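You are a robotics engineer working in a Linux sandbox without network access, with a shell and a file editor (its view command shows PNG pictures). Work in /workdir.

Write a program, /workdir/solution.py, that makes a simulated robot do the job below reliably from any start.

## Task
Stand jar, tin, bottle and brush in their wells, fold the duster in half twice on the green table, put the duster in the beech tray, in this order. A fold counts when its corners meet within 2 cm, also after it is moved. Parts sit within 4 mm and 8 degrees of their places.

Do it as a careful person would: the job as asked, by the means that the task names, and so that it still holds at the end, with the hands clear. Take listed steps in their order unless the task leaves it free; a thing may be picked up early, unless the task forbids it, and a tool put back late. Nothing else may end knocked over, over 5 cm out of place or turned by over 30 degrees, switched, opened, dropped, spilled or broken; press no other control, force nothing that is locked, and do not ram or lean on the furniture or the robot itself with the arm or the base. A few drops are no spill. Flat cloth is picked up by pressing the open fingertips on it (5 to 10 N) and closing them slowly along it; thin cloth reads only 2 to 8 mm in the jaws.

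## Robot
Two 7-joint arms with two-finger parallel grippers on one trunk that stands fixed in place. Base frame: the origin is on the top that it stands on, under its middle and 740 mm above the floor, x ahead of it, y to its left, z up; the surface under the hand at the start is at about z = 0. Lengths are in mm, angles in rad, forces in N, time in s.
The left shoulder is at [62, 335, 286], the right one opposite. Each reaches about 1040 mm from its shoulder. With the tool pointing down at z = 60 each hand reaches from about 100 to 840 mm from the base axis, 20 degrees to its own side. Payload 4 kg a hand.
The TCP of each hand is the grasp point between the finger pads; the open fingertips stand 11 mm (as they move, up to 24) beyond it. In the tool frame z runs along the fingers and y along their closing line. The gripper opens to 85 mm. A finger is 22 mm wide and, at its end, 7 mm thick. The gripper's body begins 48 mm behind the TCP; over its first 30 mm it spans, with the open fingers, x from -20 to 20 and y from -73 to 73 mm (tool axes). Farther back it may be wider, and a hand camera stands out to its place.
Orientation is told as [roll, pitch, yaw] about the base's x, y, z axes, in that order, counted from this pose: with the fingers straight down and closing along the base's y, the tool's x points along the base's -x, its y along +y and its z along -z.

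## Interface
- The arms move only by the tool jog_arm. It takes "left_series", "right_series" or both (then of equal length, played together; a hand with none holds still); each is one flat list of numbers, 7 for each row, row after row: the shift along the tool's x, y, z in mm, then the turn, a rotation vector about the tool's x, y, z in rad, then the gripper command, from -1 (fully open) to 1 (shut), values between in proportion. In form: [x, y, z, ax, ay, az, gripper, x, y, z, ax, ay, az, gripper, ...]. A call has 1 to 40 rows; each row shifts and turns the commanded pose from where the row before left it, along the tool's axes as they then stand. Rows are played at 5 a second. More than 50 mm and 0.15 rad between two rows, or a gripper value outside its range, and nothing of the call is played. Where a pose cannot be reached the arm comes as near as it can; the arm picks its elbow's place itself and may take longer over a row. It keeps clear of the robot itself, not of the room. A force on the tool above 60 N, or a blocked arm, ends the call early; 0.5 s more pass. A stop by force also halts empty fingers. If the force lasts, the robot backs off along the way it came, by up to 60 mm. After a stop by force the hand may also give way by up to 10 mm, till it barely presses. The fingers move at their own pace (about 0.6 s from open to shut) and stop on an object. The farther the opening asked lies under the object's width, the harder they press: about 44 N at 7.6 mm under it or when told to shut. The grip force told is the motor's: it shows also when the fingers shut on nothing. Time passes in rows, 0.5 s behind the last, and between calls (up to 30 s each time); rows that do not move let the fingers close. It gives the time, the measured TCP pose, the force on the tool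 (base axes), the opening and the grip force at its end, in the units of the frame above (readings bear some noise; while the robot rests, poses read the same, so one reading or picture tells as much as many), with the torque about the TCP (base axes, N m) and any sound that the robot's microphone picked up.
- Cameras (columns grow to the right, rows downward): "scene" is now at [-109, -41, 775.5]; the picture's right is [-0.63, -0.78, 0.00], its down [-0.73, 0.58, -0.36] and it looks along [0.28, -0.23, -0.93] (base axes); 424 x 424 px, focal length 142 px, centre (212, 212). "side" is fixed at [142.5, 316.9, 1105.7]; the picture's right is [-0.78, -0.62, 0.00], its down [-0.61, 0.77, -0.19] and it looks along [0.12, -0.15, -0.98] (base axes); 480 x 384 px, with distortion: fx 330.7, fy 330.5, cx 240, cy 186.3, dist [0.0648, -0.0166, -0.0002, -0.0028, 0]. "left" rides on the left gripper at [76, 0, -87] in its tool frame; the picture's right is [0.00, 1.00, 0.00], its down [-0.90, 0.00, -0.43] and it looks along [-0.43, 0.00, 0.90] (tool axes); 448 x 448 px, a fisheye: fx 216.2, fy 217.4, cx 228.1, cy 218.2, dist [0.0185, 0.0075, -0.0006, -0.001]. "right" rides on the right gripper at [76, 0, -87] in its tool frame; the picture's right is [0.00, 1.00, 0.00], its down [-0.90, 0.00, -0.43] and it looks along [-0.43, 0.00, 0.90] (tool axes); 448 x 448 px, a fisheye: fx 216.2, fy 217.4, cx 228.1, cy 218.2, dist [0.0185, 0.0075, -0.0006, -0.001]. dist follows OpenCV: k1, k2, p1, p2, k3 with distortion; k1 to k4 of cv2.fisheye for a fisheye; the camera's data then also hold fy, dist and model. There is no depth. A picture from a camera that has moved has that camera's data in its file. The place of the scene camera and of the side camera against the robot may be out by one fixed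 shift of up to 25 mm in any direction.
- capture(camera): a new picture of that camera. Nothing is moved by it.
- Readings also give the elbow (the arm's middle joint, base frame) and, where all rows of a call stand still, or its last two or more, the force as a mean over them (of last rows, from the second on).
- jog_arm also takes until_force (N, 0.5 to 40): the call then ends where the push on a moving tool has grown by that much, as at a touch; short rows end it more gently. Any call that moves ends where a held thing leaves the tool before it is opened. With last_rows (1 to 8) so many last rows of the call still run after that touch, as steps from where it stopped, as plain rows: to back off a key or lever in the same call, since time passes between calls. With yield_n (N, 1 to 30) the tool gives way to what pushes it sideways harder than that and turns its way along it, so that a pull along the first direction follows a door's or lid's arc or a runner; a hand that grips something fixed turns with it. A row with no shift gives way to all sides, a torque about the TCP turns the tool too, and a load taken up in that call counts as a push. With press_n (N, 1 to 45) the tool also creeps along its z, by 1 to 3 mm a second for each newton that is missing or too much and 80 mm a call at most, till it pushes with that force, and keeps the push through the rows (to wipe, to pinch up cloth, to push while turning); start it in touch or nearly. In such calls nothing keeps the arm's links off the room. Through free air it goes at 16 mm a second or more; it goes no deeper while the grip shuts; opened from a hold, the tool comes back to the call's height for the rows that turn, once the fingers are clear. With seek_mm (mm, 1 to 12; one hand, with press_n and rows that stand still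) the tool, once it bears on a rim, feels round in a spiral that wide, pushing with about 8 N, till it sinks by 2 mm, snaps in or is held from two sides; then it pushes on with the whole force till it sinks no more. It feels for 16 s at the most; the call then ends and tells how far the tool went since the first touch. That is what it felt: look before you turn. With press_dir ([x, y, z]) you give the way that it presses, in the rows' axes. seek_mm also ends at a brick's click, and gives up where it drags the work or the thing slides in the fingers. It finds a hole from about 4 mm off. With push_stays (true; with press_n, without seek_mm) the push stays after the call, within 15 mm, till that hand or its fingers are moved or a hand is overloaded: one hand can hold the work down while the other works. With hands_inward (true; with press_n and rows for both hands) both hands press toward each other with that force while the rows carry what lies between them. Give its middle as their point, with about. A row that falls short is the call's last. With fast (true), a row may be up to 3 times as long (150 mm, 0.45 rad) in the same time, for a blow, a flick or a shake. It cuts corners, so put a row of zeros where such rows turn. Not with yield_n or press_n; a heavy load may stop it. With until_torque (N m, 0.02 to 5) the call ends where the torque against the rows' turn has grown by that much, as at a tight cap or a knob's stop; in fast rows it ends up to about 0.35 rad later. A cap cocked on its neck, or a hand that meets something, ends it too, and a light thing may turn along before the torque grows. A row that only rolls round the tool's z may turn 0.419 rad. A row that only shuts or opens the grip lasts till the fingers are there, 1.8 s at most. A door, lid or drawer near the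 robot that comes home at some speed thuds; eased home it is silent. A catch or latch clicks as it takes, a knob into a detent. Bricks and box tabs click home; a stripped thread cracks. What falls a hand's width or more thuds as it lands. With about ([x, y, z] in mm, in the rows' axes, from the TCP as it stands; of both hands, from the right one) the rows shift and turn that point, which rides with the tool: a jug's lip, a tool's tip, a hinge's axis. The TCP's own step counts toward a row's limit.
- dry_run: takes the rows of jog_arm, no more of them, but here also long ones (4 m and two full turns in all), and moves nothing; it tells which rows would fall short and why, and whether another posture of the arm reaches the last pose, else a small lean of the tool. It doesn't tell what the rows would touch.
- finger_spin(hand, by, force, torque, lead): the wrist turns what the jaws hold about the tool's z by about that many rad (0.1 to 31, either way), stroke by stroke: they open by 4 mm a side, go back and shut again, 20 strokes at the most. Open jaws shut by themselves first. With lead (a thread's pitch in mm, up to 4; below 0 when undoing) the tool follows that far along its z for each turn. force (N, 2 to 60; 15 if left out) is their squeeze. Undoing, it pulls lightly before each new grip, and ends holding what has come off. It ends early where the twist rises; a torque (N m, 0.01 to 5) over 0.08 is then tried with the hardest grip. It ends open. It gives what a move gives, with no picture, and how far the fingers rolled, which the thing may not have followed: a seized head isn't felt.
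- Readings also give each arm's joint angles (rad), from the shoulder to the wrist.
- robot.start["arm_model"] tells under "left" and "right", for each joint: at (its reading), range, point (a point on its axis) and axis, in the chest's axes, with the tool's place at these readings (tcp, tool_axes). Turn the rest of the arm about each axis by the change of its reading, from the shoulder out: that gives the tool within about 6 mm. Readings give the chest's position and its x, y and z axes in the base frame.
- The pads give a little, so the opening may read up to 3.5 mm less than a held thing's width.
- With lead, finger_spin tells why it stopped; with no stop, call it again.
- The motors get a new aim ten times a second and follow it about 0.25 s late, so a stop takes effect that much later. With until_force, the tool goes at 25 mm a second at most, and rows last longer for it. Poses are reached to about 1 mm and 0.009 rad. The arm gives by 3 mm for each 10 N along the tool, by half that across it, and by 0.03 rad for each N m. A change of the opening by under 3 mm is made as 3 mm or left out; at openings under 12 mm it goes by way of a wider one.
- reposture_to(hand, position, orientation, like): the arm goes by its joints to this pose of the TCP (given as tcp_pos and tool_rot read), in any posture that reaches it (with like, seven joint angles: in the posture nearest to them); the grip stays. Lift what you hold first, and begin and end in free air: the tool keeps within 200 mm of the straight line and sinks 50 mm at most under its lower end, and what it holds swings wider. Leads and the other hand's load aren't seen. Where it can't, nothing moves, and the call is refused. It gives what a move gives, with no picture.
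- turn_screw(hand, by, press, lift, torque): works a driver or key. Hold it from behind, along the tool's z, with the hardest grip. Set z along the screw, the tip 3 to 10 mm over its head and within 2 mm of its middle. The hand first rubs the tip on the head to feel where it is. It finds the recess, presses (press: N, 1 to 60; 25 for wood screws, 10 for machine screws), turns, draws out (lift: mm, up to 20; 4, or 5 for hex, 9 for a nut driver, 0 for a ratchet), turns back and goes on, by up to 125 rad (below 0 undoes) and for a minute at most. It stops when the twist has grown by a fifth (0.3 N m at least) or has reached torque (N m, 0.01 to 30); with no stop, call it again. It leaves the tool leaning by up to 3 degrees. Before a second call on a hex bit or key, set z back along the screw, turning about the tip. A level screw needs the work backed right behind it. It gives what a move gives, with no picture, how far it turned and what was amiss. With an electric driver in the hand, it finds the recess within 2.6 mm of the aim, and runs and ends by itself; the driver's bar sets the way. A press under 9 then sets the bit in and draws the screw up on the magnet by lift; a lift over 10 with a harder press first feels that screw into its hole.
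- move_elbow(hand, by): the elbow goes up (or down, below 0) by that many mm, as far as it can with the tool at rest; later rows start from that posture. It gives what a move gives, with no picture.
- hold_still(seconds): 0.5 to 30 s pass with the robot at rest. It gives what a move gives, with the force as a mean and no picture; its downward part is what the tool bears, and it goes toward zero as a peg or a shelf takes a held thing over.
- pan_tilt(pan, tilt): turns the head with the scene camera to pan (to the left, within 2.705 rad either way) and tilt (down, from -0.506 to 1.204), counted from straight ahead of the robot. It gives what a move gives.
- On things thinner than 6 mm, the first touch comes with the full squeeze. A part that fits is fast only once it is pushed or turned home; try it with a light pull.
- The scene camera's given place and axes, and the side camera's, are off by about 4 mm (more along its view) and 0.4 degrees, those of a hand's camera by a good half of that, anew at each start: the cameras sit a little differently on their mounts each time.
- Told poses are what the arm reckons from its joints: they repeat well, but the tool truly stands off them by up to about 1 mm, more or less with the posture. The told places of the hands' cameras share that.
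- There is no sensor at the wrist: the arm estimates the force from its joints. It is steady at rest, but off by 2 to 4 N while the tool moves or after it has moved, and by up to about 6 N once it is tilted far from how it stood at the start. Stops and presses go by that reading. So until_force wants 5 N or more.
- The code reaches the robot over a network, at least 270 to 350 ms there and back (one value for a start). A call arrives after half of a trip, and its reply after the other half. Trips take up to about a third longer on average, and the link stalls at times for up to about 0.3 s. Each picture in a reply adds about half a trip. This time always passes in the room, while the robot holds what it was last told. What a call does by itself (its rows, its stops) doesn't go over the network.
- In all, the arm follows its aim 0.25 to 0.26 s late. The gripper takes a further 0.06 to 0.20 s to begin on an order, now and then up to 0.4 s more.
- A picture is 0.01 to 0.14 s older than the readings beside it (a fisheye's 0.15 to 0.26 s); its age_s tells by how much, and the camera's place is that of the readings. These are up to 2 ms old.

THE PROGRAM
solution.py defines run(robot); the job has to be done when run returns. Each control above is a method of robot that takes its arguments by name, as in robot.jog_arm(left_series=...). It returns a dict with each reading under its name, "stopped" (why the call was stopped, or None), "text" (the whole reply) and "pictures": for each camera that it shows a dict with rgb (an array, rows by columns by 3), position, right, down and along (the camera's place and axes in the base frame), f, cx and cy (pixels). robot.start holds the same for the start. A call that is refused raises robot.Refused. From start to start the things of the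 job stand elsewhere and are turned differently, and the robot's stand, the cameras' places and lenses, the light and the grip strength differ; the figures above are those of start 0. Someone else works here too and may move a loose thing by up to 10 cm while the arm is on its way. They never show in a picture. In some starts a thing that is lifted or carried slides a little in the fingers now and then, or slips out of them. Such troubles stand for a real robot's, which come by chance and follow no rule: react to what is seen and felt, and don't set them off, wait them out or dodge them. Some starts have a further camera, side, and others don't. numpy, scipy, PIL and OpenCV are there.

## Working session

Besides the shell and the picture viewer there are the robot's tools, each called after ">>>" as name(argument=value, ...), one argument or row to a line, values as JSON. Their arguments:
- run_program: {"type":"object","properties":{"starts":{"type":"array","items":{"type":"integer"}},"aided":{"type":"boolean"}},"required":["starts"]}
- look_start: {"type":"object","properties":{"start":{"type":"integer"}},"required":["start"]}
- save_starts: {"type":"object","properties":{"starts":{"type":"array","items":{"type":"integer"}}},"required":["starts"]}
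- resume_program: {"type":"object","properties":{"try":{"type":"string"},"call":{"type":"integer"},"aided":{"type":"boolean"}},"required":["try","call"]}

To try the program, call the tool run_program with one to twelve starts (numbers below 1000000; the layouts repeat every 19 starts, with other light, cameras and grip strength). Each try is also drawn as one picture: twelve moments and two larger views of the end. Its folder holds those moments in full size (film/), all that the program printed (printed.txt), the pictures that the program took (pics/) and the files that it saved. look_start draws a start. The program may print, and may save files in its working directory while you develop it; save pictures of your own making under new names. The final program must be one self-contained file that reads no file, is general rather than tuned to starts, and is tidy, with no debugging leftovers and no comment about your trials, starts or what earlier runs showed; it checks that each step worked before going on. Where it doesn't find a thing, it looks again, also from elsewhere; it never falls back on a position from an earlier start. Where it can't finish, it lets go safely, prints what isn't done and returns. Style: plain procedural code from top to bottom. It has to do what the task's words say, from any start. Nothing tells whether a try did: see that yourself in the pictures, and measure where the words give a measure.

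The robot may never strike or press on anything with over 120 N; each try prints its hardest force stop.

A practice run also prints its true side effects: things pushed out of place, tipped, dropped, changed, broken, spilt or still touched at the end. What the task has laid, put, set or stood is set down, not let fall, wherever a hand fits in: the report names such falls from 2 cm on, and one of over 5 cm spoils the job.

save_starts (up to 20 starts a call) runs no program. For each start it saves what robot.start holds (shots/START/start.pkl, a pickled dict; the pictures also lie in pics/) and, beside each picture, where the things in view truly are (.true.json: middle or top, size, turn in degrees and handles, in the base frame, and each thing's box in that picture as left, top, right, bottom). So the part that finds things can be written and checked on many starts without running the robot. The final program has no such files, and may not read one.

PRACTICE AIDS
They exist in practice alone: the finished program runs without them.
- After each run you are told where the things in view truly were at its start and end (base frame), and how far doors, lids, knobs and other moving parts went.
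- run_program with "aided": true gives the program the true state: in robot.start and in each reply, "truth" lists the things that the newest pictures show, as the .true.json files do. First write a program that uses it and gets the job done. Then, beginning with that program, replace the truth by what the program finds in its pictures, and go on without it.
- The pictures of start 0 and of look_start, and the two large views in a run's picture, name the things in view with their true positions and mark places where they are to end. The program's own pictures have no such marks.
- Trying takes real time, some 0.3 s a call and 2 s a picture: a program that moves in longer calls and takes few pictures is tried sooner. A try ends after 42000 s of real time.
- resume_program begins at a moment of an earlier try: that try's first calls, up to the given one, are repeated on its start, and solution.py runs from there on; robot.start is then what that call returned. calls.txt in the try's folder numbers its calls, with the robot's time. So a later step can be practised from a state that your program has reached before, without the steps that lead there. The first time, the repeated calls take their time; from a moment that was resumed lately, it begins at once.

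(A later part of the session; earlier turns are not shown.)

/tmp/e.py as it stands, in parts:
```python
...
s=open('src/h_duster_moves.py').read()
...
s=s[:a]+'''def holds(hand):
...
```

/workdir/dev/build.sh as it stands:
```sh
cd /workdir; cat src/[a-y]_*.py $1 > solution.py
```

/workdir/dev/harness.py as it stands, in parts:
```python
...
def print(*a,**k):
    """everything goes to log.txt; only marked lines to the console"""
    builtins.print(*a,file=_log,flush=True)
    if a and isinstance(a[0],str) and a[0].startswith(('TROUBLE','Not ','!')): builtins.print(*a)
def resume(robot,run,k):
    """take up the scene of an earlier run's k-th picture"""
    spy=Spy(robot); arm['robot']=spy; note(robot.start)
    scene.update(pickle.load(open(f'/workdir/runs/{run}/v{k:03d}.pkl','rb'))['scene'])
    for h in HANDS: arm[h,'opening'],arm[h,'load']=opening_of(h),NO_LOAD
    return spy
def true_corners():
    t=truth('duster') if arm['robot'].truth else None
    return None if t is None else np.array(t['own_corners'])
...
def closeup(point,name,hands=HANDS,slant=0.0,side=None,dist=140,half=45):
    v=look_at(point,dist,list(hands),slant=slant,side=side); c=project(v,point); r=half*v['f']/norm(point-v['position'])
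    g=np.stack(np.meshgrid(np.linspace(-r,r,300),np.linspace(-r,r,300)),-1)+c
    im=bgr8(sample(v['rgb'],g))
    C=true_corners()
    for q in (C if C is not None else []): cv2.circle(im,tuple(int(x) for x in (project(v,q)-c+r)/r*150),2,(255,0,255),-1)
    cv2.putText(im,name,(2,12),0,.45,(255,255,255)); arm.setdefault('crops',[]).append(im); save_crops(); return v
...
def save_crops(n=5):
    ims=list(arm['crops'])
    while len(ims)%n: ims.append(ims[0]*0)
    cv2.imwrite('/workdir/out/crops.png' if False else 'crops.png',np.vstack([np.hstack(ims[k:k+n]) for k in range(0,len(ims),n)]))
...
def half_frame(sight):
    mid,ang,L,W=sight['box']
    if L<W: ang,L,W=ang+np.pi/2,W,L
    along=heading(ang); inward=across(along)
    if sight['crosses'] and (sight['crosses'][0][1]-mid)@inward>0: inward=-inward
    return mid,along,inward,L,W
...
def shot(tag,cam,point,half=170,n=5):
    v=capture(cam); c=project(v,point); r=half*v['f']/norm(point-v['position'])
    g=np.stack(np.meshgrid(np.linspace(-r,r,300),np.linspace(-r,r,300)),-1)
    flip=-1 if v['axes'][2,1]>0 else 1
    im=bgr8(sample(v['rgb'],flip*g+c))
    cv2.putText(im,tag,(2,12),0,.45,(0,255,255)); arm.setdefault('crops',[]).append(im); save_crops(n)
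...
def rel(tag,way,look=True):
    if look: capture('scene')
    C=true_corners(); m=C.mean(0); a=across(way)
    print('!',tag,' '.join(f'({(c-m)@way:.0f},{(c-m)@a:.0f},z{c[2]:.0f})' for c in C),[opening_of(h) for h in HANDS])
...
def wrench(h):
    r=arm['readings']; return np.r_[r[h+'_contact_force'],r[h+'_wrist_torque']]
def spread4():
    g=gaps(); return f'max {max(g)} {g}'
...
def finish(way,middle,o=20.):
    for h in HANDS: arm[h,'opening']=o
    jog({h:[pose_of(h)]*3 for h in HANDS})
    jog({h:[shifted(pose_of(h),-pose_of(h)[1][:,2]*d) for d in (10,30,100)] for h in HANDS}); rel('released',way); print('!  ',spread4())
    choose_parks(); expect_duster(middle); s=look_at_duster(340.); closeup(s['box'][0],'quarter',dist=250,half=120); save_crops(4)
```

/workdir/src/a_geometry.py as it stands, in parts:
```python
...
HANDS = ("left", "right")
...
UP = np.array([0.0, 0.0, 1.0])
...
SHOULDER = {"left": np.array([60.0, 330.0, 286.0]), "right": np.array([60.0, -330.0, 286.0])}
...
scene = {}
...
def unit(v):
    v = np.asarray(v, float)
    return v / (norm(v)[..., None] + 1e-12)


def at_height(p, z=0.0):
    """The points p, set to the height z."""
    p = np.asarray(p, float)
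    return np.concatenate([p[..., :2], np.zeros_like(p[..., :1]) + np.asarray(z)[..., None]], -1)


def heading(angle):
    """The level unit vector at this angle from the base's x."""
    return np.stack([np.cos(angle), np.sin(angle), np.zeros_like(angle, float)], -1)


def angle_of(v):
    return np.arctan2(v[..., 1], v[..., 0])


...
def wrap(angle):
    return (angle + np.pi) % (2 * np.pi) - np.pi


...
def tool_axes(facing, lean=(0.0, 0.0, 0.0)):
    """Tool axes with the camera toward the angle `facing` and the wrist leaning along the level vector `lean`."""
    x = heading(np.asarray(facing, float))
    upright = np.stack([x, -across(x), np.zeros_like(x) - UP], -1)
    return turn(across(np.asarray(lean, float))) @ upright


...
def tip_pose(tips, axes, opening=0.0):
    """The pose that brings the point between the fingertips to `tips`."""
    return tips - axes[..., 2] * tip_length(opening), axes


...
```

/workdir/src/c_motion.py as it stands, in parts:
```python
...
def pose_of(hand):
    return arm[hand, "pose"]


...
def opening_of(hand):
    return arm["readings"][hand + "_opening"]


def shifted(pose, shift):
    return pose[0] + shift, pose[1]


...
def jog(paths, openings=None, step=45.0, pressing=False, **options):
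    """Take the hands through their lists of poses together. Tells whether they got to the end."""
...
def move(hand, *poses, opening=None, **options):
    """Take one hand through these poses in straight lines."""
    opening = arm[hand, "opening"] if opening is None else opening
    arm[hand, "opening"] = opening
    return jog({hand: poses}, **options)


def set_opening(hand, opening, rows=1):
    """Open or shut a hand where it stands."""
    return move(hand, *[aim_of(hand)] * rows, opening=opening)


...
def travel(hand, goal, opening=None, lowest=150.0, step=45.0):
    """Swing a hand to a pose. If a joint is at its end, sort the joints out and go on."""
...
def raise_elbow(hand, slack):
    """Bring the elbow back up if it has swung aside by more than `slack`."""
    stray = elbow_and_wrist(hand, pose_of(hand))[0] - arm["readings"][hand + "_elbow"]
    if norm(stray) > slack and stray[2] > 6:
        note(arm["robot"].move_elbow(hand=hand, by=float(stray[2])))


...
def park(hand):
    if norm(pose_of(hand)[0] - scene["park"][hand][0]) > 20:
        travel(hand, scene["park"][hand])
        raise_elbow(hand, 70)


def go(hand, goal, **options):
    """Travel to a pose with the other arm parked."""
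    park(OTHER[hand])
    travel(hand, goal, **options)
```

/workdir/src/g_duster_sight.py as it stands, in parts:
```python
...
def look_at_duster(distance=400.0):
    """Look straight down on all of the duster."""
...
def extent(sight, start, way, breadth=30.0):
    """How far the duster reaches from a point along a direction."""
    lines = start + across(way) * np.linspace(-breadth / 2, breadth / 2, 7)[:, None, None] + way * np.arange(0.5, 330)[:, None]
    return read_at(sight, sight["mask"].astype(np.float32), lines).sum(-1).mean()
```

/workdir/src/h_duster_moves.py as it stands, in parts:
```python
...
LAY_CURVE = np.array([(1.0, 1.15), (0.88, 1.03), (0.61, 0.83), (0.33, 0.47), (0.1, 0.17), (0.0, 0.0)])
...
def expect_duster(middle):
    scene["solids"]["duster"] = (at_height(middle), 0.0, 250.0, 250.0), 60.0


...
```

View /workdir/runs/054_start11/crops.png

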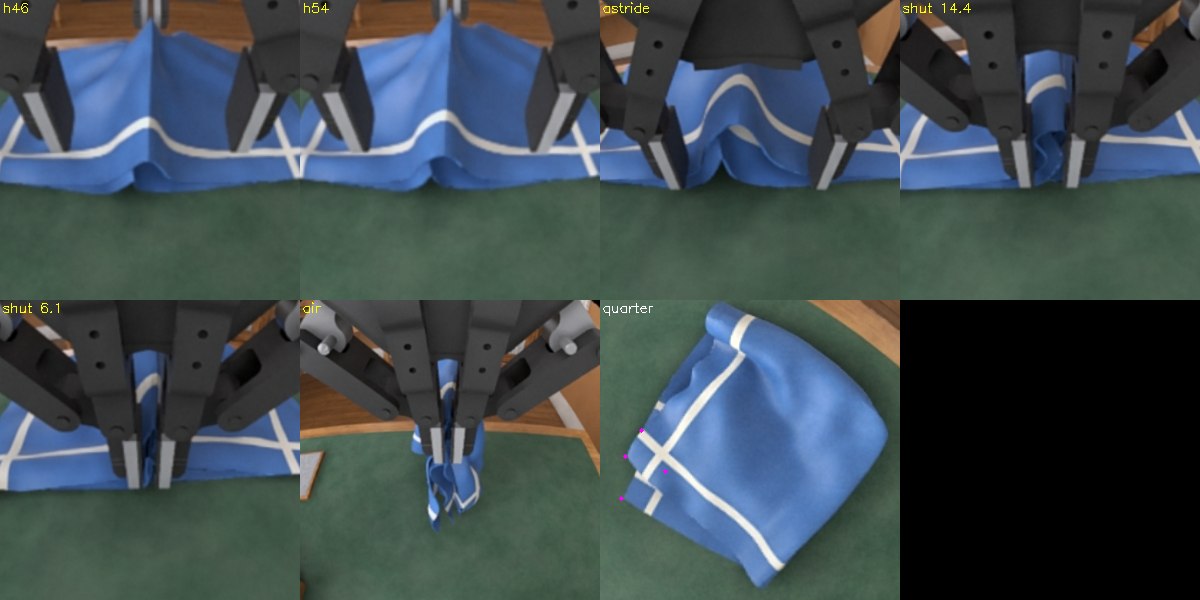

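View /workdir/runs/050_start11/crops.png

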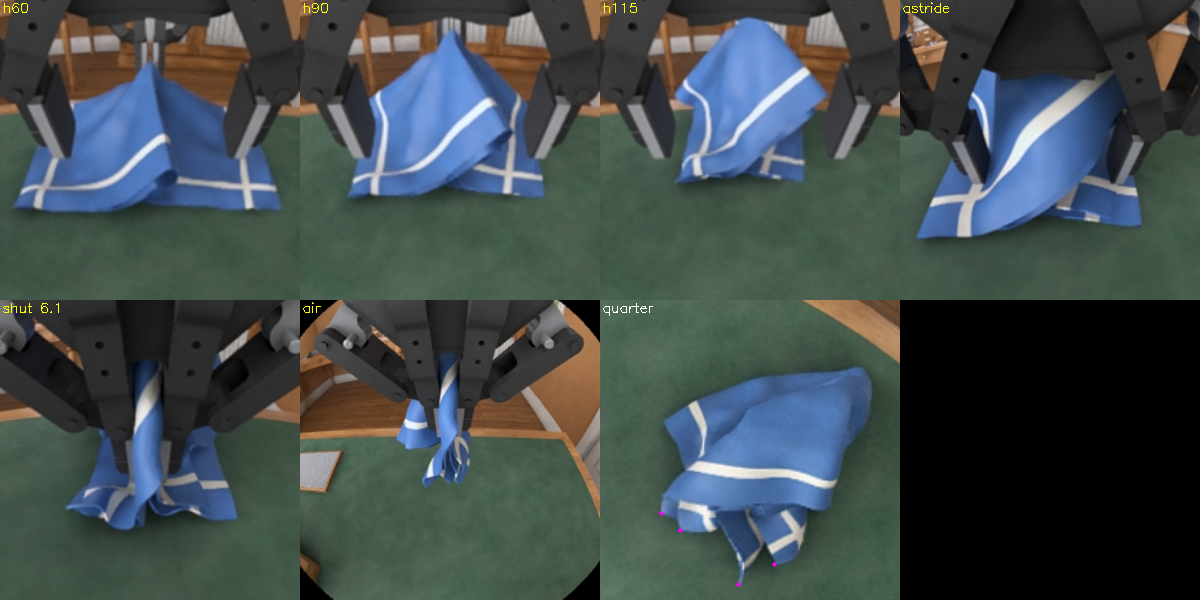

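```bash
cd /workdir; cat > dev/x21.py <<'EOF'
X,Y=np.eye(3)[:2]; Z0=np.zeros(3)
WM,WF,DEPTH,IM,IF,LEAD=80,80,1.,16,13,.5
def run(robot):
    spy=resume(robot,'045_start11',12); spy.quiet=True
    sight=look_at_duster(340.); mid,along,inward,L,W=half_frame(sight); along=along*np.sign(along[1])
    edge=mid-inward*extent(sight,mid,-inward); fold=mid+inward*extent(sight,mid,inward)
    P={'left':edge+inward*IM,'right':fold-inward*IF}; F={'left':angle_of(-inward),'right':angle_of(inward)}; Wd={'left':WM,'right':WF}; out={'left':-inward,'right':inward}
    H=lambda h,y,z,o=0,lean=0.,lead=0.: tip_pose(P[h]+along*y+UP*z,tool_axes(F[h],out[h]*lean+along*lead),o)
    scene['solids'].pop('duster'); go('left',shifted(H('left',0,90,WM),-inward*70),opening=WM); raise_elbow('left',40)
    travel('right',H('right',0,90,WF),opening=WF); raise_elbow('right',40)
    jog({h:[H(h,0,20,Wd[h])] for h in HANDS}); jog({h:[H(h,0,-DEPTH,Wd[h])]*2 for h in HANDS},pressing=True,step=8.)
    print('!',[wrench(h)[2] for h in HANDS])
    for sh in ((.92,.84,.76,.68,.6),(.5,.4,.3),(.2,.1,0,0,0)):
        jog({h:[H(h,0,-DEPTH+.6*(1-s),Wd[h]*s) for s in sh] for h in HANDS},{h:[Wd[h]*s for s in sh] for h in HANDS},pressing=True)
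        shot(f'{opening_of("left")} F{wrench("left")[2]}','left',P['left']+UP*15,70,4)
    rel('shut',Y)
    jog({h:[H(h,0,z) for z in (4,8,25,70)] for h in HANDS},step=15); rel('70',Y)
    hang=155-WM/2; run=hang*1.7
    jog({h:[H(h,0,hang+25,0,.1)] for h in HANDS},step=15); rel('air',Y); shot('air','left',P['left']+UP*hang*.7,110,4)
    path=[(run*(1-a),max(hang*b,12),1-a) for a,b in LAY_CURVE[1:]]
    ok=jog({h:[H(h,y,z,0,.1,LEAD*t) for y,z,t in path] for h in HANDS},step=22); rel('laid',Y); print('!  ',spread4(),ok)
    finish(Y,mid+along*(run-40))
EOF
sh dev/build.sh "dev/harness.py dev/x21.py"
```

```text
(no output)
```

>>> resume_program(
  try="045_start11",
  call=185,
  aided=true,
)

```text
start 11: the program ran to its end; ended at 607 s after 33 calls; force stops 0; side effects: none; picture: runs/059_start11/film.png
truly, at the start (base frame, mm): oak holder middle [202.0, 147.0, 14.0], turned -98.0 degrees; beeswax jar middle [367.0, 343.0, 27.0], turned -50.0 degrees; polish tin middle [367.0, 101.0, 43.0], turned 75.0 degrees; oil bottle middle [447.0, 40.0, 15.0], turned -172.0 degrees; stubby brush middle [394.0, 178.0, 53.0], turned -104.0 degrees; duster middle [140.0, 775.0, 23.0], its own corners [[94.0, 778.0, 1.0], [145.0, 854.0, 5.0], [211.0, 844.0, 2.0], [98.0, 695.0, 4.0]], 17% lying open; green table top [115.0, 260.0, 0.0], turned 90.0 degrees; beech tray top [399.0, 795.0, 4.0], turned 92.0 degrees; polish board middle [389.0, 184.0, 4.0], turned 94.0 degrees; beech tray middle [399.0, 795.0, 13.0], turned 92.0 degrees
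truly, at the end (base frame, mm): oak holder middle [203.0, 147.0, 14.0], turned -98.0 degrees; beeswax jar middle [212.0, 215.0, 35.0], turned 76.0 degrees; polish tin middle [205.0, 161.0, 43.0], turned 111.0 degrees; oil bottle middle [198.0, 112.0, 50.0], turned 174.0 degrees; stubby brush middle [192.0, 69.0, 53.0], turned -82.0 degrees; duster middle [369.0, 2.0, 6.0], its own corners [[295.0, -78.0, 1.0], [290.0, -66.0, 2.0], [293.0, -64.0, 1.0], [306.0, -73.0, 2.0]], 26% lying open; green table top [115.0, 260.0, 0.0], turned 90.0 degrees; beech tray top [399.0, 795.0, 4.0], turned 92.0 degrees; polish board middle [389.0, 184.0, 4.0], turned 94.0 degrees
! [np.float64(9.4), np.float64(8.8)]
! shut (-126,-4,z1) (-120,-0,z1) (124,6,z9) (123,-0,z1) [5.7, 8.4]
! 70 (-90,-2,z1) (-84,1,z1) (87,3,z9) (86,-3,z1) [5.3, 3.0]
! air (-4,0,z12) (-8,7,z30) (12,2,z16) (0,-9,z14) [5.3, 3.0]
! laid (-8,1,z1) (4,6,z2) (6,3,z1) (-3,-10,z2) [5.3, 3.0]
!   max 17 [13, 14, 4, 12, 17, 16] True
! released (-8,1,z1) (4,6,z2) (6,3,z1) (-3,-10,z2) [20.5, 20.5]
!   max 17 [13, 14, 4, 12, 17, 16]
```

View /workdir/runs/059_start11/crops.png

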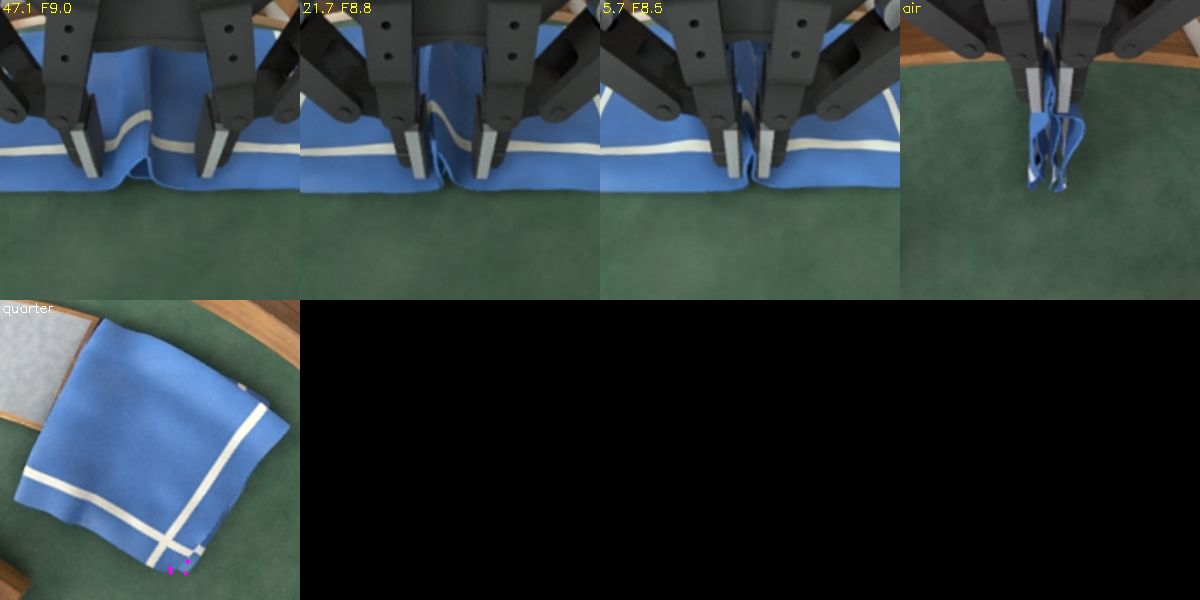

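```bash
cd /workdir; cat >> dev/harness.py <<'EOF'
def fold2(WM=80,WF=80,DEPTH=1.,IM=16,IF=13,LEAD=.5,stretch=0.,bias=0.,apart=.1,pics=False):
    sight=look_at_duster(340.); mid,along,inward,L,W=half_frame(sight); along=along*np.sign(along[1]); mid=mid+along*bias
    edge=mid-inward*extent(sight,mid,-inward); fold=mid+inward*extent(sight,mid,inward)
    P={'left':edge+inward*IM,'right':fold-inward*IF}; F={'left':angle_of(-inward),'right':angle_of(inward)}; Wd={'left':WM,'right':WF}; out={'left':-inward,'right':inward}
    H=lambda h,y,z,o=0,lean=0.,lead=0.,s=0.: tip_pose(P[h]+out[h]*s/2+along*y+UP*z,tool_axes(F[h],out[h]*lean+along*lead),o)
    scene['solids'].pop('duster'); go('left',shifted(H('left',0,90,WM),-inward*70),opening=WM); raise_elbow('left',40)
    travel('right',H('right',0,90,WF),opening=WF); raise_elbow('right',40)
    jog({h:[H(h,0,20,Wd[h])] for h in HANDS}); jog({h:[H(h,0,-DEPTH,Wd[h])]*2 for h in HANDS},pressing=True,step=8.)
    sh=(.92,.84,.76,.68,.6,.5,.4,.3,.2,.1,0,0,0)
    jog({h:[H(h,0,-DEPTH+.6*(1-s),Wd[h]*s) for s in sh] for h in HANDS},{h:[Wd[h]*s for s in sh] for h in HANDS},pressing=True)
    o=[opening_of(h) for h in HANDS]
    hang=155-WM/2; run=hang*1.7
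    jog({h:[H(h,0,z) for z in (4,8,25,70)]+[H(h,0,hang+25,0,apart,0,stretch)] for h in HANDS},step=15); rel(f'air {o}',along)
    if pics: shot('air','left',P['left']+UP*hang*.7,110,4)
    path=[(run*(1-a),max(hang*b,12),1-a) for a,b in LAY_CURVE[1:]]
    ok=jog({h:[H(h,y,z,0,apart,LEAD*t,stretch) for y,z,t in path] for h in HANDS},step=22)
    finish(along,mid+along*(run-40))
def true_C(sight):
    m=true_corners().mean(0); d=unit(at_height(sight['box'][0]-m)); ang=sight['box'][1]
    d=max(heading(ang+np.pi/4+np.arange(4)*np.pi/2),key=lambda e:e@d)
    o=sight['outline']; s=o@d; return o[s>s.max()-3].mean(0),d
EOF
cat > dev/x22.py <<'EOF'
X,Y=np.eye(3)[:2]; Z0=np.zeros(3)
def carry_test(tag,inner,width,hi,ho,lead=.3):
    sight=look_at_duster(280.); C,d=true_C(sight); f=min([angle_of(d)+s for s in (np.pi/2,-np.pi/2)],key=lambda f:abs(wrap(f-angle_of(C-SHOULDER['left']))))
    scene['solids'].pop('duster'); park('right')
    def at(o,z):
        tilt=np.clip((hi-ho)/(o+7),-.15,.15); axes=tool_axes(f,d*tilt)
        return tip_pose(C-d*(inner-width/2)+UP*(z+(hi+ho)/2 if o>20 else z+hi-2*(hi>ho)),axes,o)
    travel('left',at(width,70),opening=width,lowest=90.); move('left',at(width,16)); jog({'left':[at(width,0)]*2},pressing=True,step=8.); F=wrench('left')[2]
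    os=[width*s for s in (.9,.8,.7,.6,.5,.4,.3,.2,.1,0,0,0)]
    jog({'left':[at(o,0) for o in os]},{'left':os},pressing=True); o1=opening_of('left'); shot(f'{tag} shut','left',C,70,4)
    p=C-d*(inner-width/2); hang=219-inner; A=lambda s,z,l=0.: tip_pose(p+d*s+UP*z,tool_axes(f,d*l))
    jog({'left':[A(0,12),A(-5,30),A(-30,90),A(-70,160),A(-120,hang+45)]},step=20); rel(f'{tag} air F{F} {o1}',d); shot('air','left',p-d*120+UP*140,130,4)
    run=hang*1.55
    jog({'left':[A(-run,hang+30)]+[A(-run*a,max(hang*b,14),lead*(1-a)) for a,b in LAY_CURVE[1:]]},step=22)
    set_opening('left',24.,3); jog({'left':[shifted(pose_of('left'),-pose_of('left')[1][:,2]*k+d*k*.3) for k in (10,30,100)]}); rel('released',d); print('!  ',spread4())
    expect_duster(C-d*100); s=look_at_duster(280.); closeup(s['box'][0],tag,dist=250,half=130); save_crops(4)
def run(robot):
    spy=resume(robot,'045_start11',12); spy.quiet=True
    fold2(IF=8,stretch=4)
    carry_test('scoop',40,56,4.,-.5)
    carry_test('pinch',52,38,3.,3.)
EOF
sh dev/build.sh "dev/harness.py dev/x22.py"
```

```text
(no output)
```

>>> resume_program(
  try="045_start11",
  call=185,
  aided=true,
)

```text
start 11: the program ran to its end; ended at 681 s after 61 calls; force stops 0; side effects: none; picture: runs/060_start11/film.png
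truly, at the start (base frame, mm): oak holder middle [202.0, 147.0, 14.0], turned -98.0 degrees; beeswax jar middle [367.0, 343.0, 27.0], turned -50.0 degrees; polish tin middle [367.0, 101.0, 43.0], turned 75.0 degrees; oil bottle middle [447.0, 40.0, 15.0], turned -172.0 degrees; stubby brush middle [394.0, 178.0, 53.0], turned -104.0 degrees; duster middle [140.0, 775.0, 23.0], its own corners [[94.0, 778.0, 1.0], [145.0, 854.0, 5.0], [211.0, 844.0, 2.0], [98.0, 695.0, 4.0]], 17% lying open; green table top [115.0, 260.0, 0.0], turned 90.0 degrees; beech tray top [399.0, 795.0, 4.0], turned 92.0 degrees; polish board middle [389.0, 184.0, 4.0], turned 94.0 degrees; beech tray middle [399.0, 795.0, 13.0], turned 92.0 degrees
truly, at the end (base frame, mm): oak holder middle [203.0, 147.0, 14.0], turned -98.0 degrees; beeswax jar middle [212.0, 215.0, 35.0], turned 76.0 degrees; polish tin middle [205.0, 161.0, 43.0], turned 111.0 degrees; oil bottle middle [198.0, 112.0, 50.0], turned 174.0 degrees; stubby brush middle [192.0, 69.0, 53.0], turned -82.0 degrees; duster middle [395.0, 17.0, 7.0], its own corners [[347.0, -68.0, 2.0], [343.0, -62.0, 3.0], [304.0, -52.0, 3.0], [329.0, -69.0, 5.0]], 28% lying open; green table top [115.0, 260.0, 0.0], turned 90.0 degrees; beech tray top [399.0, 795.0, 4.0], turned 92.0 degrees; polish board middle [381.0, 197.0, 4.0], turned 92.0 degrees
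! air [4.9, 3.0] (-8,2,z15) (-11,2,z26) (15,3,z17) (5,-8,z16) [4.9, 3.0]
! released (-5,2,z1) (-0,4,z2) (8,4,z1) (-2,-10,z2) [19.8, 20.5]
!   max 17 [5, 13, 8, 12, 14, 17]
! scoop air F5.3 6.5 (-4,-6,z34) (-5,1,z44) (12,9,z34) (-3,-5,z39) [3.0, 85.1]
! released (-4,-9,z2) (1,1,z4) (1,11,z1) (1,-4,z1) [23.9, 85.1]
!   max 20 [11, 20, 10, 7, 6, 15]
! pinch air F6.0 3.0 (-8,-12,z48) (-8,-5,z56) (17,20,z30) (-1,-2,z35) [3.0, 85.1]
! released (5,-16,z2) (7,-10,z3) (-6,28,z3) (-6,-2,z5) [23.9, 85.1]
!   max 46 [7, 46, 40, 18, 16, 30]
```

View /workdir/runs/060_start11/crops.png

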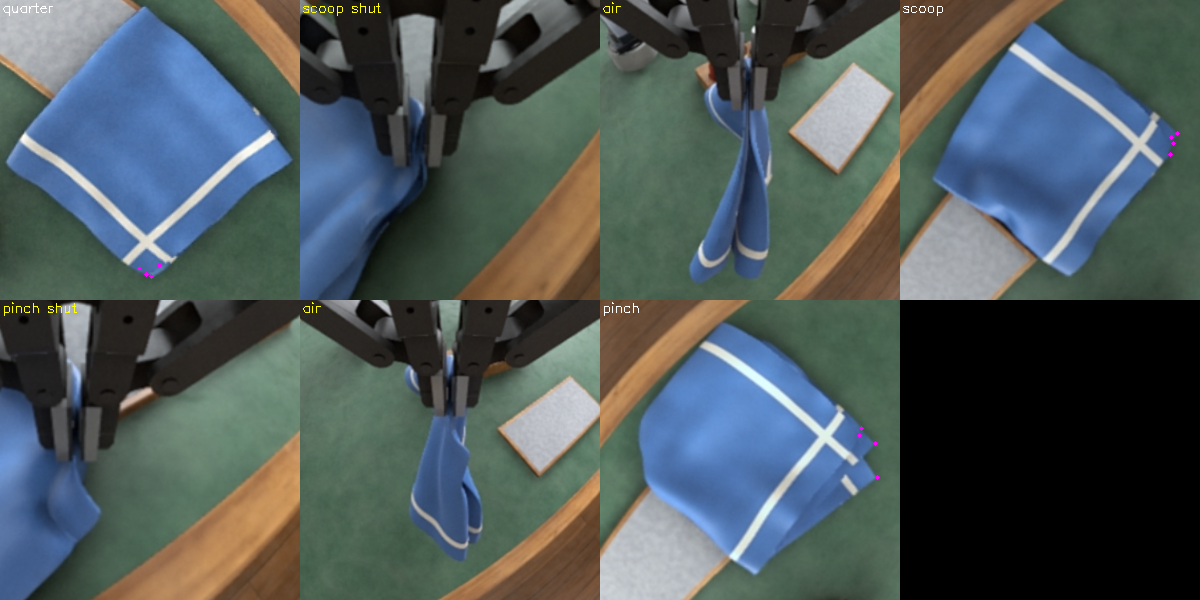

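```bash
cd /workdir; cat dev/brief.py dev/cat.py dev/crops.py dev/lib.py dev/lay.py | cut -c1-220; ls runs/035_start11 | head -30; grep -v '^   true\|^edge\|^pressed' runs/035_start11/log.txt | sed -n '1,200p' | cut -c1-170 | tail -75
```

```text
import sys,re
for run in sys.argv[1:]:
    L=open(f'/workdir/runs/{run}/log.txt').read().split('\n'); i=[k for k,l in enumerate(L) if '== items' in l]
    out=[]
    for l in L[i[0] if i else 0:]:
        if l.startswith('sight'): m=re.match(r'sight v0*(\d+) t=(\d+) area (\S+)',l); out.append(f'| {m[1]}:{m[3][1:] if m[3][0]=="0" else "1."}')
        elif l.startswith('pair'): p=l.split(); out.append(f'P{p[2]}/{float(p[1]):.1f}')
        elif l.startswith('hang'): out.append('H'+l[5])
        elif l.startswith('to tray'): out.append('T')
        elif l.startswith('lifted'): out.append(l[7:].replace(' ',''))
        elif l.startswith('carry'): out.append('slip' if 'left the tool' in l else 'FORCE' if 'force' in l else 'reach')
        elif l.startswith(('Looking again','Again')): out.append('<'+l.split(':',1)[1].strip()[4:34]+'>')
        elif '== flat' in l: out.append('FLAT')
        elif l.startswith('sort '): out.append('sort')
    print(run[4:],' '.join(out),'\n')
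import cv2,numpy as np,sys
ims=[cv2.imread(f'/workdir/runs/{r}/crops.png') for r in sys.argv[2:]]; s=float(sys.argv[1])
cv2.imwrite('/workdir/out/t.png',cv2.resize(np.vstack(ims),None,fx=s,fy=s,interpolation=cv2.INTER_AREA))
# crops.py columns scale half_mm run:k,k,k ...
exec(open('/workdir/dev/lib.py').read())
n,sc,half=int(sys.argv[1]),float(sys.argv[2]),float(sys.argv[3]); ims=[]
for a in sys.argv[4:]:
    run,ks=a.split(':')
    ks=[k for part in ks.split(',') for k in (range(int(part.split('-')[0]),int(part.split('-')[-1])+1))]
    for k in ks:
        v=pkl(f'/workdir/runs/{run}/v{k:03d}.pkl')
        try: t=duster_truth(v); C=np.array(t['own_corners']); c=np.array(t['centre'])
        except Exception: C=[]; c=scene['solids']['duster'][0][0]
        st=half/150; P=grid(c,half,st,3); im=bgr(sample(v['rgb'],project(v,P))[::-1,::-1])
        for i,q in enumerate(C):
            p=tuple(int(x) for x in (P[-1,-1]-q)[1::-1]/st); cv2.circle(im,p,2,(255,0,255),-1); cv2.putText(im,f'{i}z{q[2]:.0f}',(min(p[0]+3,265),p[1]+(i-1)*3),0,.35,(0,255,255))
        cv2.putText(im,f'{run.split("start")[1]} {k}',(2,12),0,.45,(255,255,255)); ims.append(im)
sheet(ims,n,scale=sc)
import glob,pickle,sys,json,os,time
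sys.path.insert(0,'/workdir/dev')
for _f in sorted(glob.glob('/workdir/src/[a-y]_*.py')): exec(compile(open(_f).read(),_f,'exec'))
from layouts import load
def start_views(i):
    s=pickle.load(open(f'/workdir/shots/{i}/start.pkl','rb')); note(s)
    return {c:make_view(p,c) for c,p in s['pictures'].items()}
def bgr(im): return np.clip(im,0,255).astype(np.uint8)[...,::-1].copy()
def sheet(ims,n,out='/workdir/out/t.png',scale=1):
    H=max(i.shape[0] for i in ims); W=max(i.shape[1] for i in ims)
    ims=[cv2.copyMakeBorder(i,0,H-i.shape[0],0,W-i.shape[1],0) for i in ims]
    while len(ims)%n: ims.append(ims[0]*0)
    im=np.vstack([np.hstack(ims[k:k+n]) for k in range(0,len(ims),n)])
    cv2.imwrite(out,cv2.resize(im,None,fx=scale,fy=scale,interpolation=cv2.INTER_AREA if scale<1 else cv2.INTER_CUBIC))
def pkl(path):
    d=pickle.load(open(path,'rb')); note(d['readings']); scene.update(d['scene']); v=make_view(d['picture'],d['camera']); v['truth']=d.get('truth'); return v
def run_views(run,ks=None):
    fs=sorted(glob.glob(f'/workdir/runs/{run}/v*.pkl'))
    return [pkl(f) for k,f in enumerate(fs,1) if ks is None or k in ks]
_h=open('/workdir/dev/harness.py').read(); exec(_h[_h.index('def draw_sight'):_h.index('# end of shared') if '# end of shared' in _h else None])
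def duster_truth(v):
    T=v['truth']; T=T['things'] if isinstance(T,dict) else T
    return [t for t in T if t['name']=='duster'][0]
def old_sight(run,k):
    v=pkl(f'/workdir/runs/{run}/v{k:03d}.pkl'); t=duster_truth(v)
    return read_duster(v,at_height(np.array(t['centre']))),np.array(t['own_corners'])
exec(open('/workdir/dev/lib.py').read())
from layouts import rect
def true_scene(i):
    T=load(i); S={}
    def yaw(t): return math.radians([v for k,v in t.items() if 'deg' in k or 'turn' in k or 'yaw' in k][0])
    t=T['green table_top']; scene['table']=at_height(np.array(t['top'],float)),yaw(t),*TABLE_SIZE
    for n,k,size,h in(('holder','oak holder',HOLDER_SIZE,HOLDER_TOP),('board','polish board',BOARD_SIZE,BOARD_TOP),('tray','beech tray',TRAY_SIZE,TRAY_TOP)):
        t=T.get(k) or T[k+'_top']; S[n]=(at_height(np.array(t.get('centre') or t['top'],float)),yaw(t),*size),h
    scene['solids']=S
    for n in BANDS: keep_item(n,well_of(n),UP)
    choose_parks()
    return T
def plot(k=0.22):
    im=np.zeros((int(1500*k),int(1900*k),3),np.uint8)
    P=lambda p:(int((1100-p[1])*k),int((1000-p[0])*k))
    def box(b,c): cv2.polylines(im,[np.array([P(q) for q in rect(b[0],b[2:],math.degrees(b[1]))])],True,c,1)
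    box(scene['table'],(0,160,0))
    for n,(b,h) in scene['solids'].items(): box(b,(0,200,255) if n!='board' else (180,180,180))
    for f in (*SHOULDER.values(),(0,0)): cv2.circle(im,P(f),int(50*k),(255,255,255),-1)
    return im,P,box
calls.txt
film
film.png
log.txt
pics
printed.txt
rec.jsonl
s031.png
s032.png
s033.png
s034.png
s035.png
s036.png
s037.png
s038.png
s039.png
s040.png
s041.png
s042.png
s043.png
s045.png
s046.png
s047.png
s048.png
s049.png
s050.png
s051.png
s052.png
s053.png
s054.png
sight v043 t=858 area 0.52 whole True [(1.02, [355.0, -284.0]), (1.02, [354.0, -17.0])]
half 267 [132.1 129.  134.3] [27.9 30.6 25.5] [[160.0, 155.0], [159.0, 155.0]]
pair 0.13 111 [[351.0, -145.0, 0.0], [461.0, -144.0, 0.0]] -> [[335.0, -170.0, 11.0], [445.0, -170.0, 11.0]] [-0. -1.  0.]
lifted [3.4, 1.9]
tray 1.57 [399. 796.   0.] 1.6
sight v045 t=910 area 0.28 whole True [(1.02, [331.0, -50.0])]
to tray left 0.02 [1.   0.03 0.  ] [0. 0. 0.]
lifted [1.9]
sight v046 t=957 area 0.31 whole True [(0.97, [348.0, 730.0]), (0.68, [334.0, 874.0])]
sight v047 t=960 area 0.29 whole True [(1.0, [349.0, 731.0]), (0.63, [337.0, 871.0])]
hang left 0.15 [349. 761.   4.] -> [[413.0, 119.0, 446.0], [250.0, -330.0, 11.0]]
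lifted [2.3]
sight v048 t=1012 area 0.50 whole True [(1.02, [430.0, -50.0]), (0.7, [250.0, -353.0])]
pair 3.27 180 [[268.0, -143.0, 0.0], [248.0, -322.0, 0.0]] -> [[186.0, -41.0, 11.0], [154.0, -219.0, 11.0]] [-0.98  0.17  0.  ]
   [302] jog_arm t=1026.6 ['left hand out of reach, approached as far as the arm can: row 32 (row 32: the arm would meet the other arm; short by 22.0 mm and 0.017 rad)']
   [303] jog_arm t=1027.9 ['left hand out of reach, approached as far as the arm can: row 1 (row 1: the arm would meet the other arm; short by 31.0 mm and 0.0 rad)']
sort left [0.665, 0.513, -0.36, 1.843, -0.218, 0.553, -2.086]
sorted left [0.255, 0.208, -0.054, 1.936, 0.049, 0.251, -1.049]
   [305] jog_arm t=1035.7 ['left hand out of reach, approached as far as the arm can: row 12 (row 12: the arm would meet the other arm; short by 28.0 mm and 0.07 rad)']
   [306] jog_arm t=1037.0 ['left hand out of reach, approached as far as the arm can: row 1 (row 1: the arm would meet the other arm; short by 31.0 mm and 0.0 rad)']
sort left [0.834, 0.478, -0.119, 1.869, -0.456, 0.548, -1.822]
sorted left [0.305, 0.204, 0.017, 1.943, -0.044, 0.244, -0.956]
   [308] jog_arm t=1044.9 ['left hand out of reach, approached as far as the arm can: row 12 (row 12: the arm would meet the other arm; short by 30.0 mm and 0.07 rad)']
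Looking again: the left hand cannot get there.
sight v049 t=1061 area 0.49 whole True [(1.02, [430.0, -50.0]), (0.81, [251.0, -353.0]), (0.53, [274.0, -123.0])]
pair 1.97 206 [[264.0, -151.0, 0.0], [246.0, -324.0, 0.0]] -> [[227.0, -330.0, 11.0], [433.0, -330.0, 11.0]] [-0. -1.  0.]
lifted [1.9, 7.2]
taut 177 stopped in row 1 (right hand): the force on the tool changed by as much as was asked; the commanded pose now lies on the row's line, as far along as the tool got
sight v050 t=1120 area 0.94 whole True [(1.02, [179.0, -96.0]), (0.97, [469.0, -335.0]), (0.84, [440.0, -74.0])]
pair 1.34 200 [[445.0, -105.0, 0.0], [466.0, -304.0, 0.0]] -> [[230.0, -30.0, 11.0], [430.0, -30.0, 11.0]] [0. 1. 0.]
lifted [1.9, 1.9]
sight v051 t=1170 area 0.98 whole True [(1.02, [432.0, -289.0]), (1.02, [169.0, -266.0]), (1.02, [456.0, -24.0])]
pair 1.07 204 [[453.0, -55.0, 0.0], [435.0, -259.0, 0.0]] -> [[452.0, -310.0, 11.0], [248.0, -310.0, 11.0]] [-0. -1.  0.]
lifted [2.3, 1.9]
sight v052 t=1225 area 0.97 whole True [(1.02, [213.0, -56.0]), (1.02, [475.0, -56.0]), (0.82, [487.0, -313.0])]
pair 1.55 196 [[475.0, -87.0, 0.0], [484.0, -283.0, 0.0]] -> [[232.0, -30.0, 11.0], [428.0, -30.0, 11.0]] [0. 1. 0.]
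lifted [2.3, 1.9]
sight v053 t=1280 area 0.95 whole True [(1.02, [435.0, -286.0]), (1.02, [177.0, -264.0]), (1.01, [460.0, -25.0])]
pair 1.27 196 [[454.0, -57.0, 0.0], [439.0, -253.0, 0.0]] -> [[232.0, -30.0, 11.0], [428.0, -30.0, 11.0]] [0. 1. 0.]
lifted [2.3, 2.3]
sight v054 t=1327 area 0.97 whole True [(1.02, [467.0, -288.0]), (0.72, [201.0, -25.0]), (0.65, [207.0, -281.0]), (0.57, [459.0, -28.0])]
square [256. 260. 260. 258.] [358. 374.]
pair 1.43 196 [[464.0, -59.0, 0.0], [466.0, -255.0, 0.0]] -> [[232.0, -30.0, 11.0], [428.0, -30.0, 11.0]] [0. 1. 0.]
lifted [1.5, 1.9]
sight v055 t=1373 area 0.94 whole True [(1.02, [452.0, -24.0]), (1.02, [179.0, -276.0])]
pair 1.21 204 [[420.0, -25.0, 0.0], [218.0, -27.0, 0.0]] -> [[188.0, -30.0, 11.0], [152.0, -230.0, 11.0]] [-0.98  0.17  0.  ]
lifted [1.9, 2.3]
sight v056 t=1422 area 0.96 whole True [(1.02, [384.0, -305.0]), (1.02, [428.0, -43.0]), (1.0, [174.0, 1.0])]
pair 1.42 200 [[424.0, -74.0, 0.0], [390.0, -272.0, 0.0]] -> [[230.0, -30.0, 11.0], [430.0, -30.0, 11.0]] [0. 1. 0.]
lifted [2.3, 1.9]
sight v057 t=1471 area 0.98 whole True [(1.02, [431.0, -291.0]), (1.02, [171.0, -263.0]), (1.02, [461.0, -25.0])]
pair 1.1 204 [[457.0, -55.0, 0.0], [436.0, -258.0, 0.0]] -> [[452.0, -310.0, 11.0], [248.0, -310.0, 11.0]] [-0. -1.  0.]
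lifted [2.3, 1.9]
sight v058 t=1534 area 0.97 whole True [(1.02, [216.0, -56.0]), (1.01, [477.0, -56.0]), (0.59, [485.0, -317.0])]
pair 1.27 196 [[478.0, -89.0, 0.0], [482.0, -285.0, 0.0]] -> [[232.0, -30.0, 11.0], [428.0, -30.0, 11.0]] [0. 1. 0.]
lifted [2.3, 1.9]
sight v059 t=1586 area 0.97 whole True [(1.02, [177.0, -268.0]), (1.02, [439.0, -288.0]), (1.02, [459.0, -25.0])]
pair 1.46 200 [[457.0, -56.0, 0.0], [442.0, -255.0, 0.0]] -> [[230.0, -30.0, 11.0], [430.0, -30.0, 11.0]] [0. 1. 0.]
lifted [2.3, 1.9]
sight v060 t=1637 area 0.98 whole True [(1.02, [473.0, -288.0]), (1.0, [466.0, -25.0]), (0.77, [205.0, -26.0]), (0.55, [212.0, -283.0])]
square [257. 261. 263. 261.] [362. 375.]
   == flat call 462 sim 1636.8 wall 3843
pair 0.15 272 [[332.0, -19.0, 0.0], [340.0, -292.0, 0.0]] -> [[470.0, -14.0, 11.0], [470.0, -286.0, 11.0]] [1. 0. 0.]
lifted [2.3, 1.9]
sight v061 t=1675 area 0.52 whole True [(1.02, [352.0, -283.0]), (1.02, [354.0, -16.0])]
half 267 [133.8 134.9 134.5] [25.9 26.  23.2] [[160.0, 155.0], [161.0, 158.0]]
pair 0.1 109 [[357.0, -138.0, 0.0], [466.0, -138.0, 0.0]] -> [[335.0, -170.0, 11.0], [445.0, -170.0, 11.0]] [-0. -1.  0.]
lifted [3.4, 3.0]
tray 1.57 [398. 797.   0.] 1.3
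sight v063 t=1735 area 0.29 whole True [(1.02, [328.0, -70.0]), (0.9, [330.0, -43.0])]
to tray left 0.02 [1.   0.02 0.  ] [0. 0. 0.]
lifted [4.9]
sight v064 t=1787 area 0.30 whole True [(1.01, [388.0, 732.0]), (0.68, [347.0, 744.0]), (0.56, [449.0, 743.0]), (0.5, [376.0, 760.0])]
   == end call 506 sim 1787.1 wall 4345
! F815 h39 q82 t81 F1637 h20 q44 t47
```

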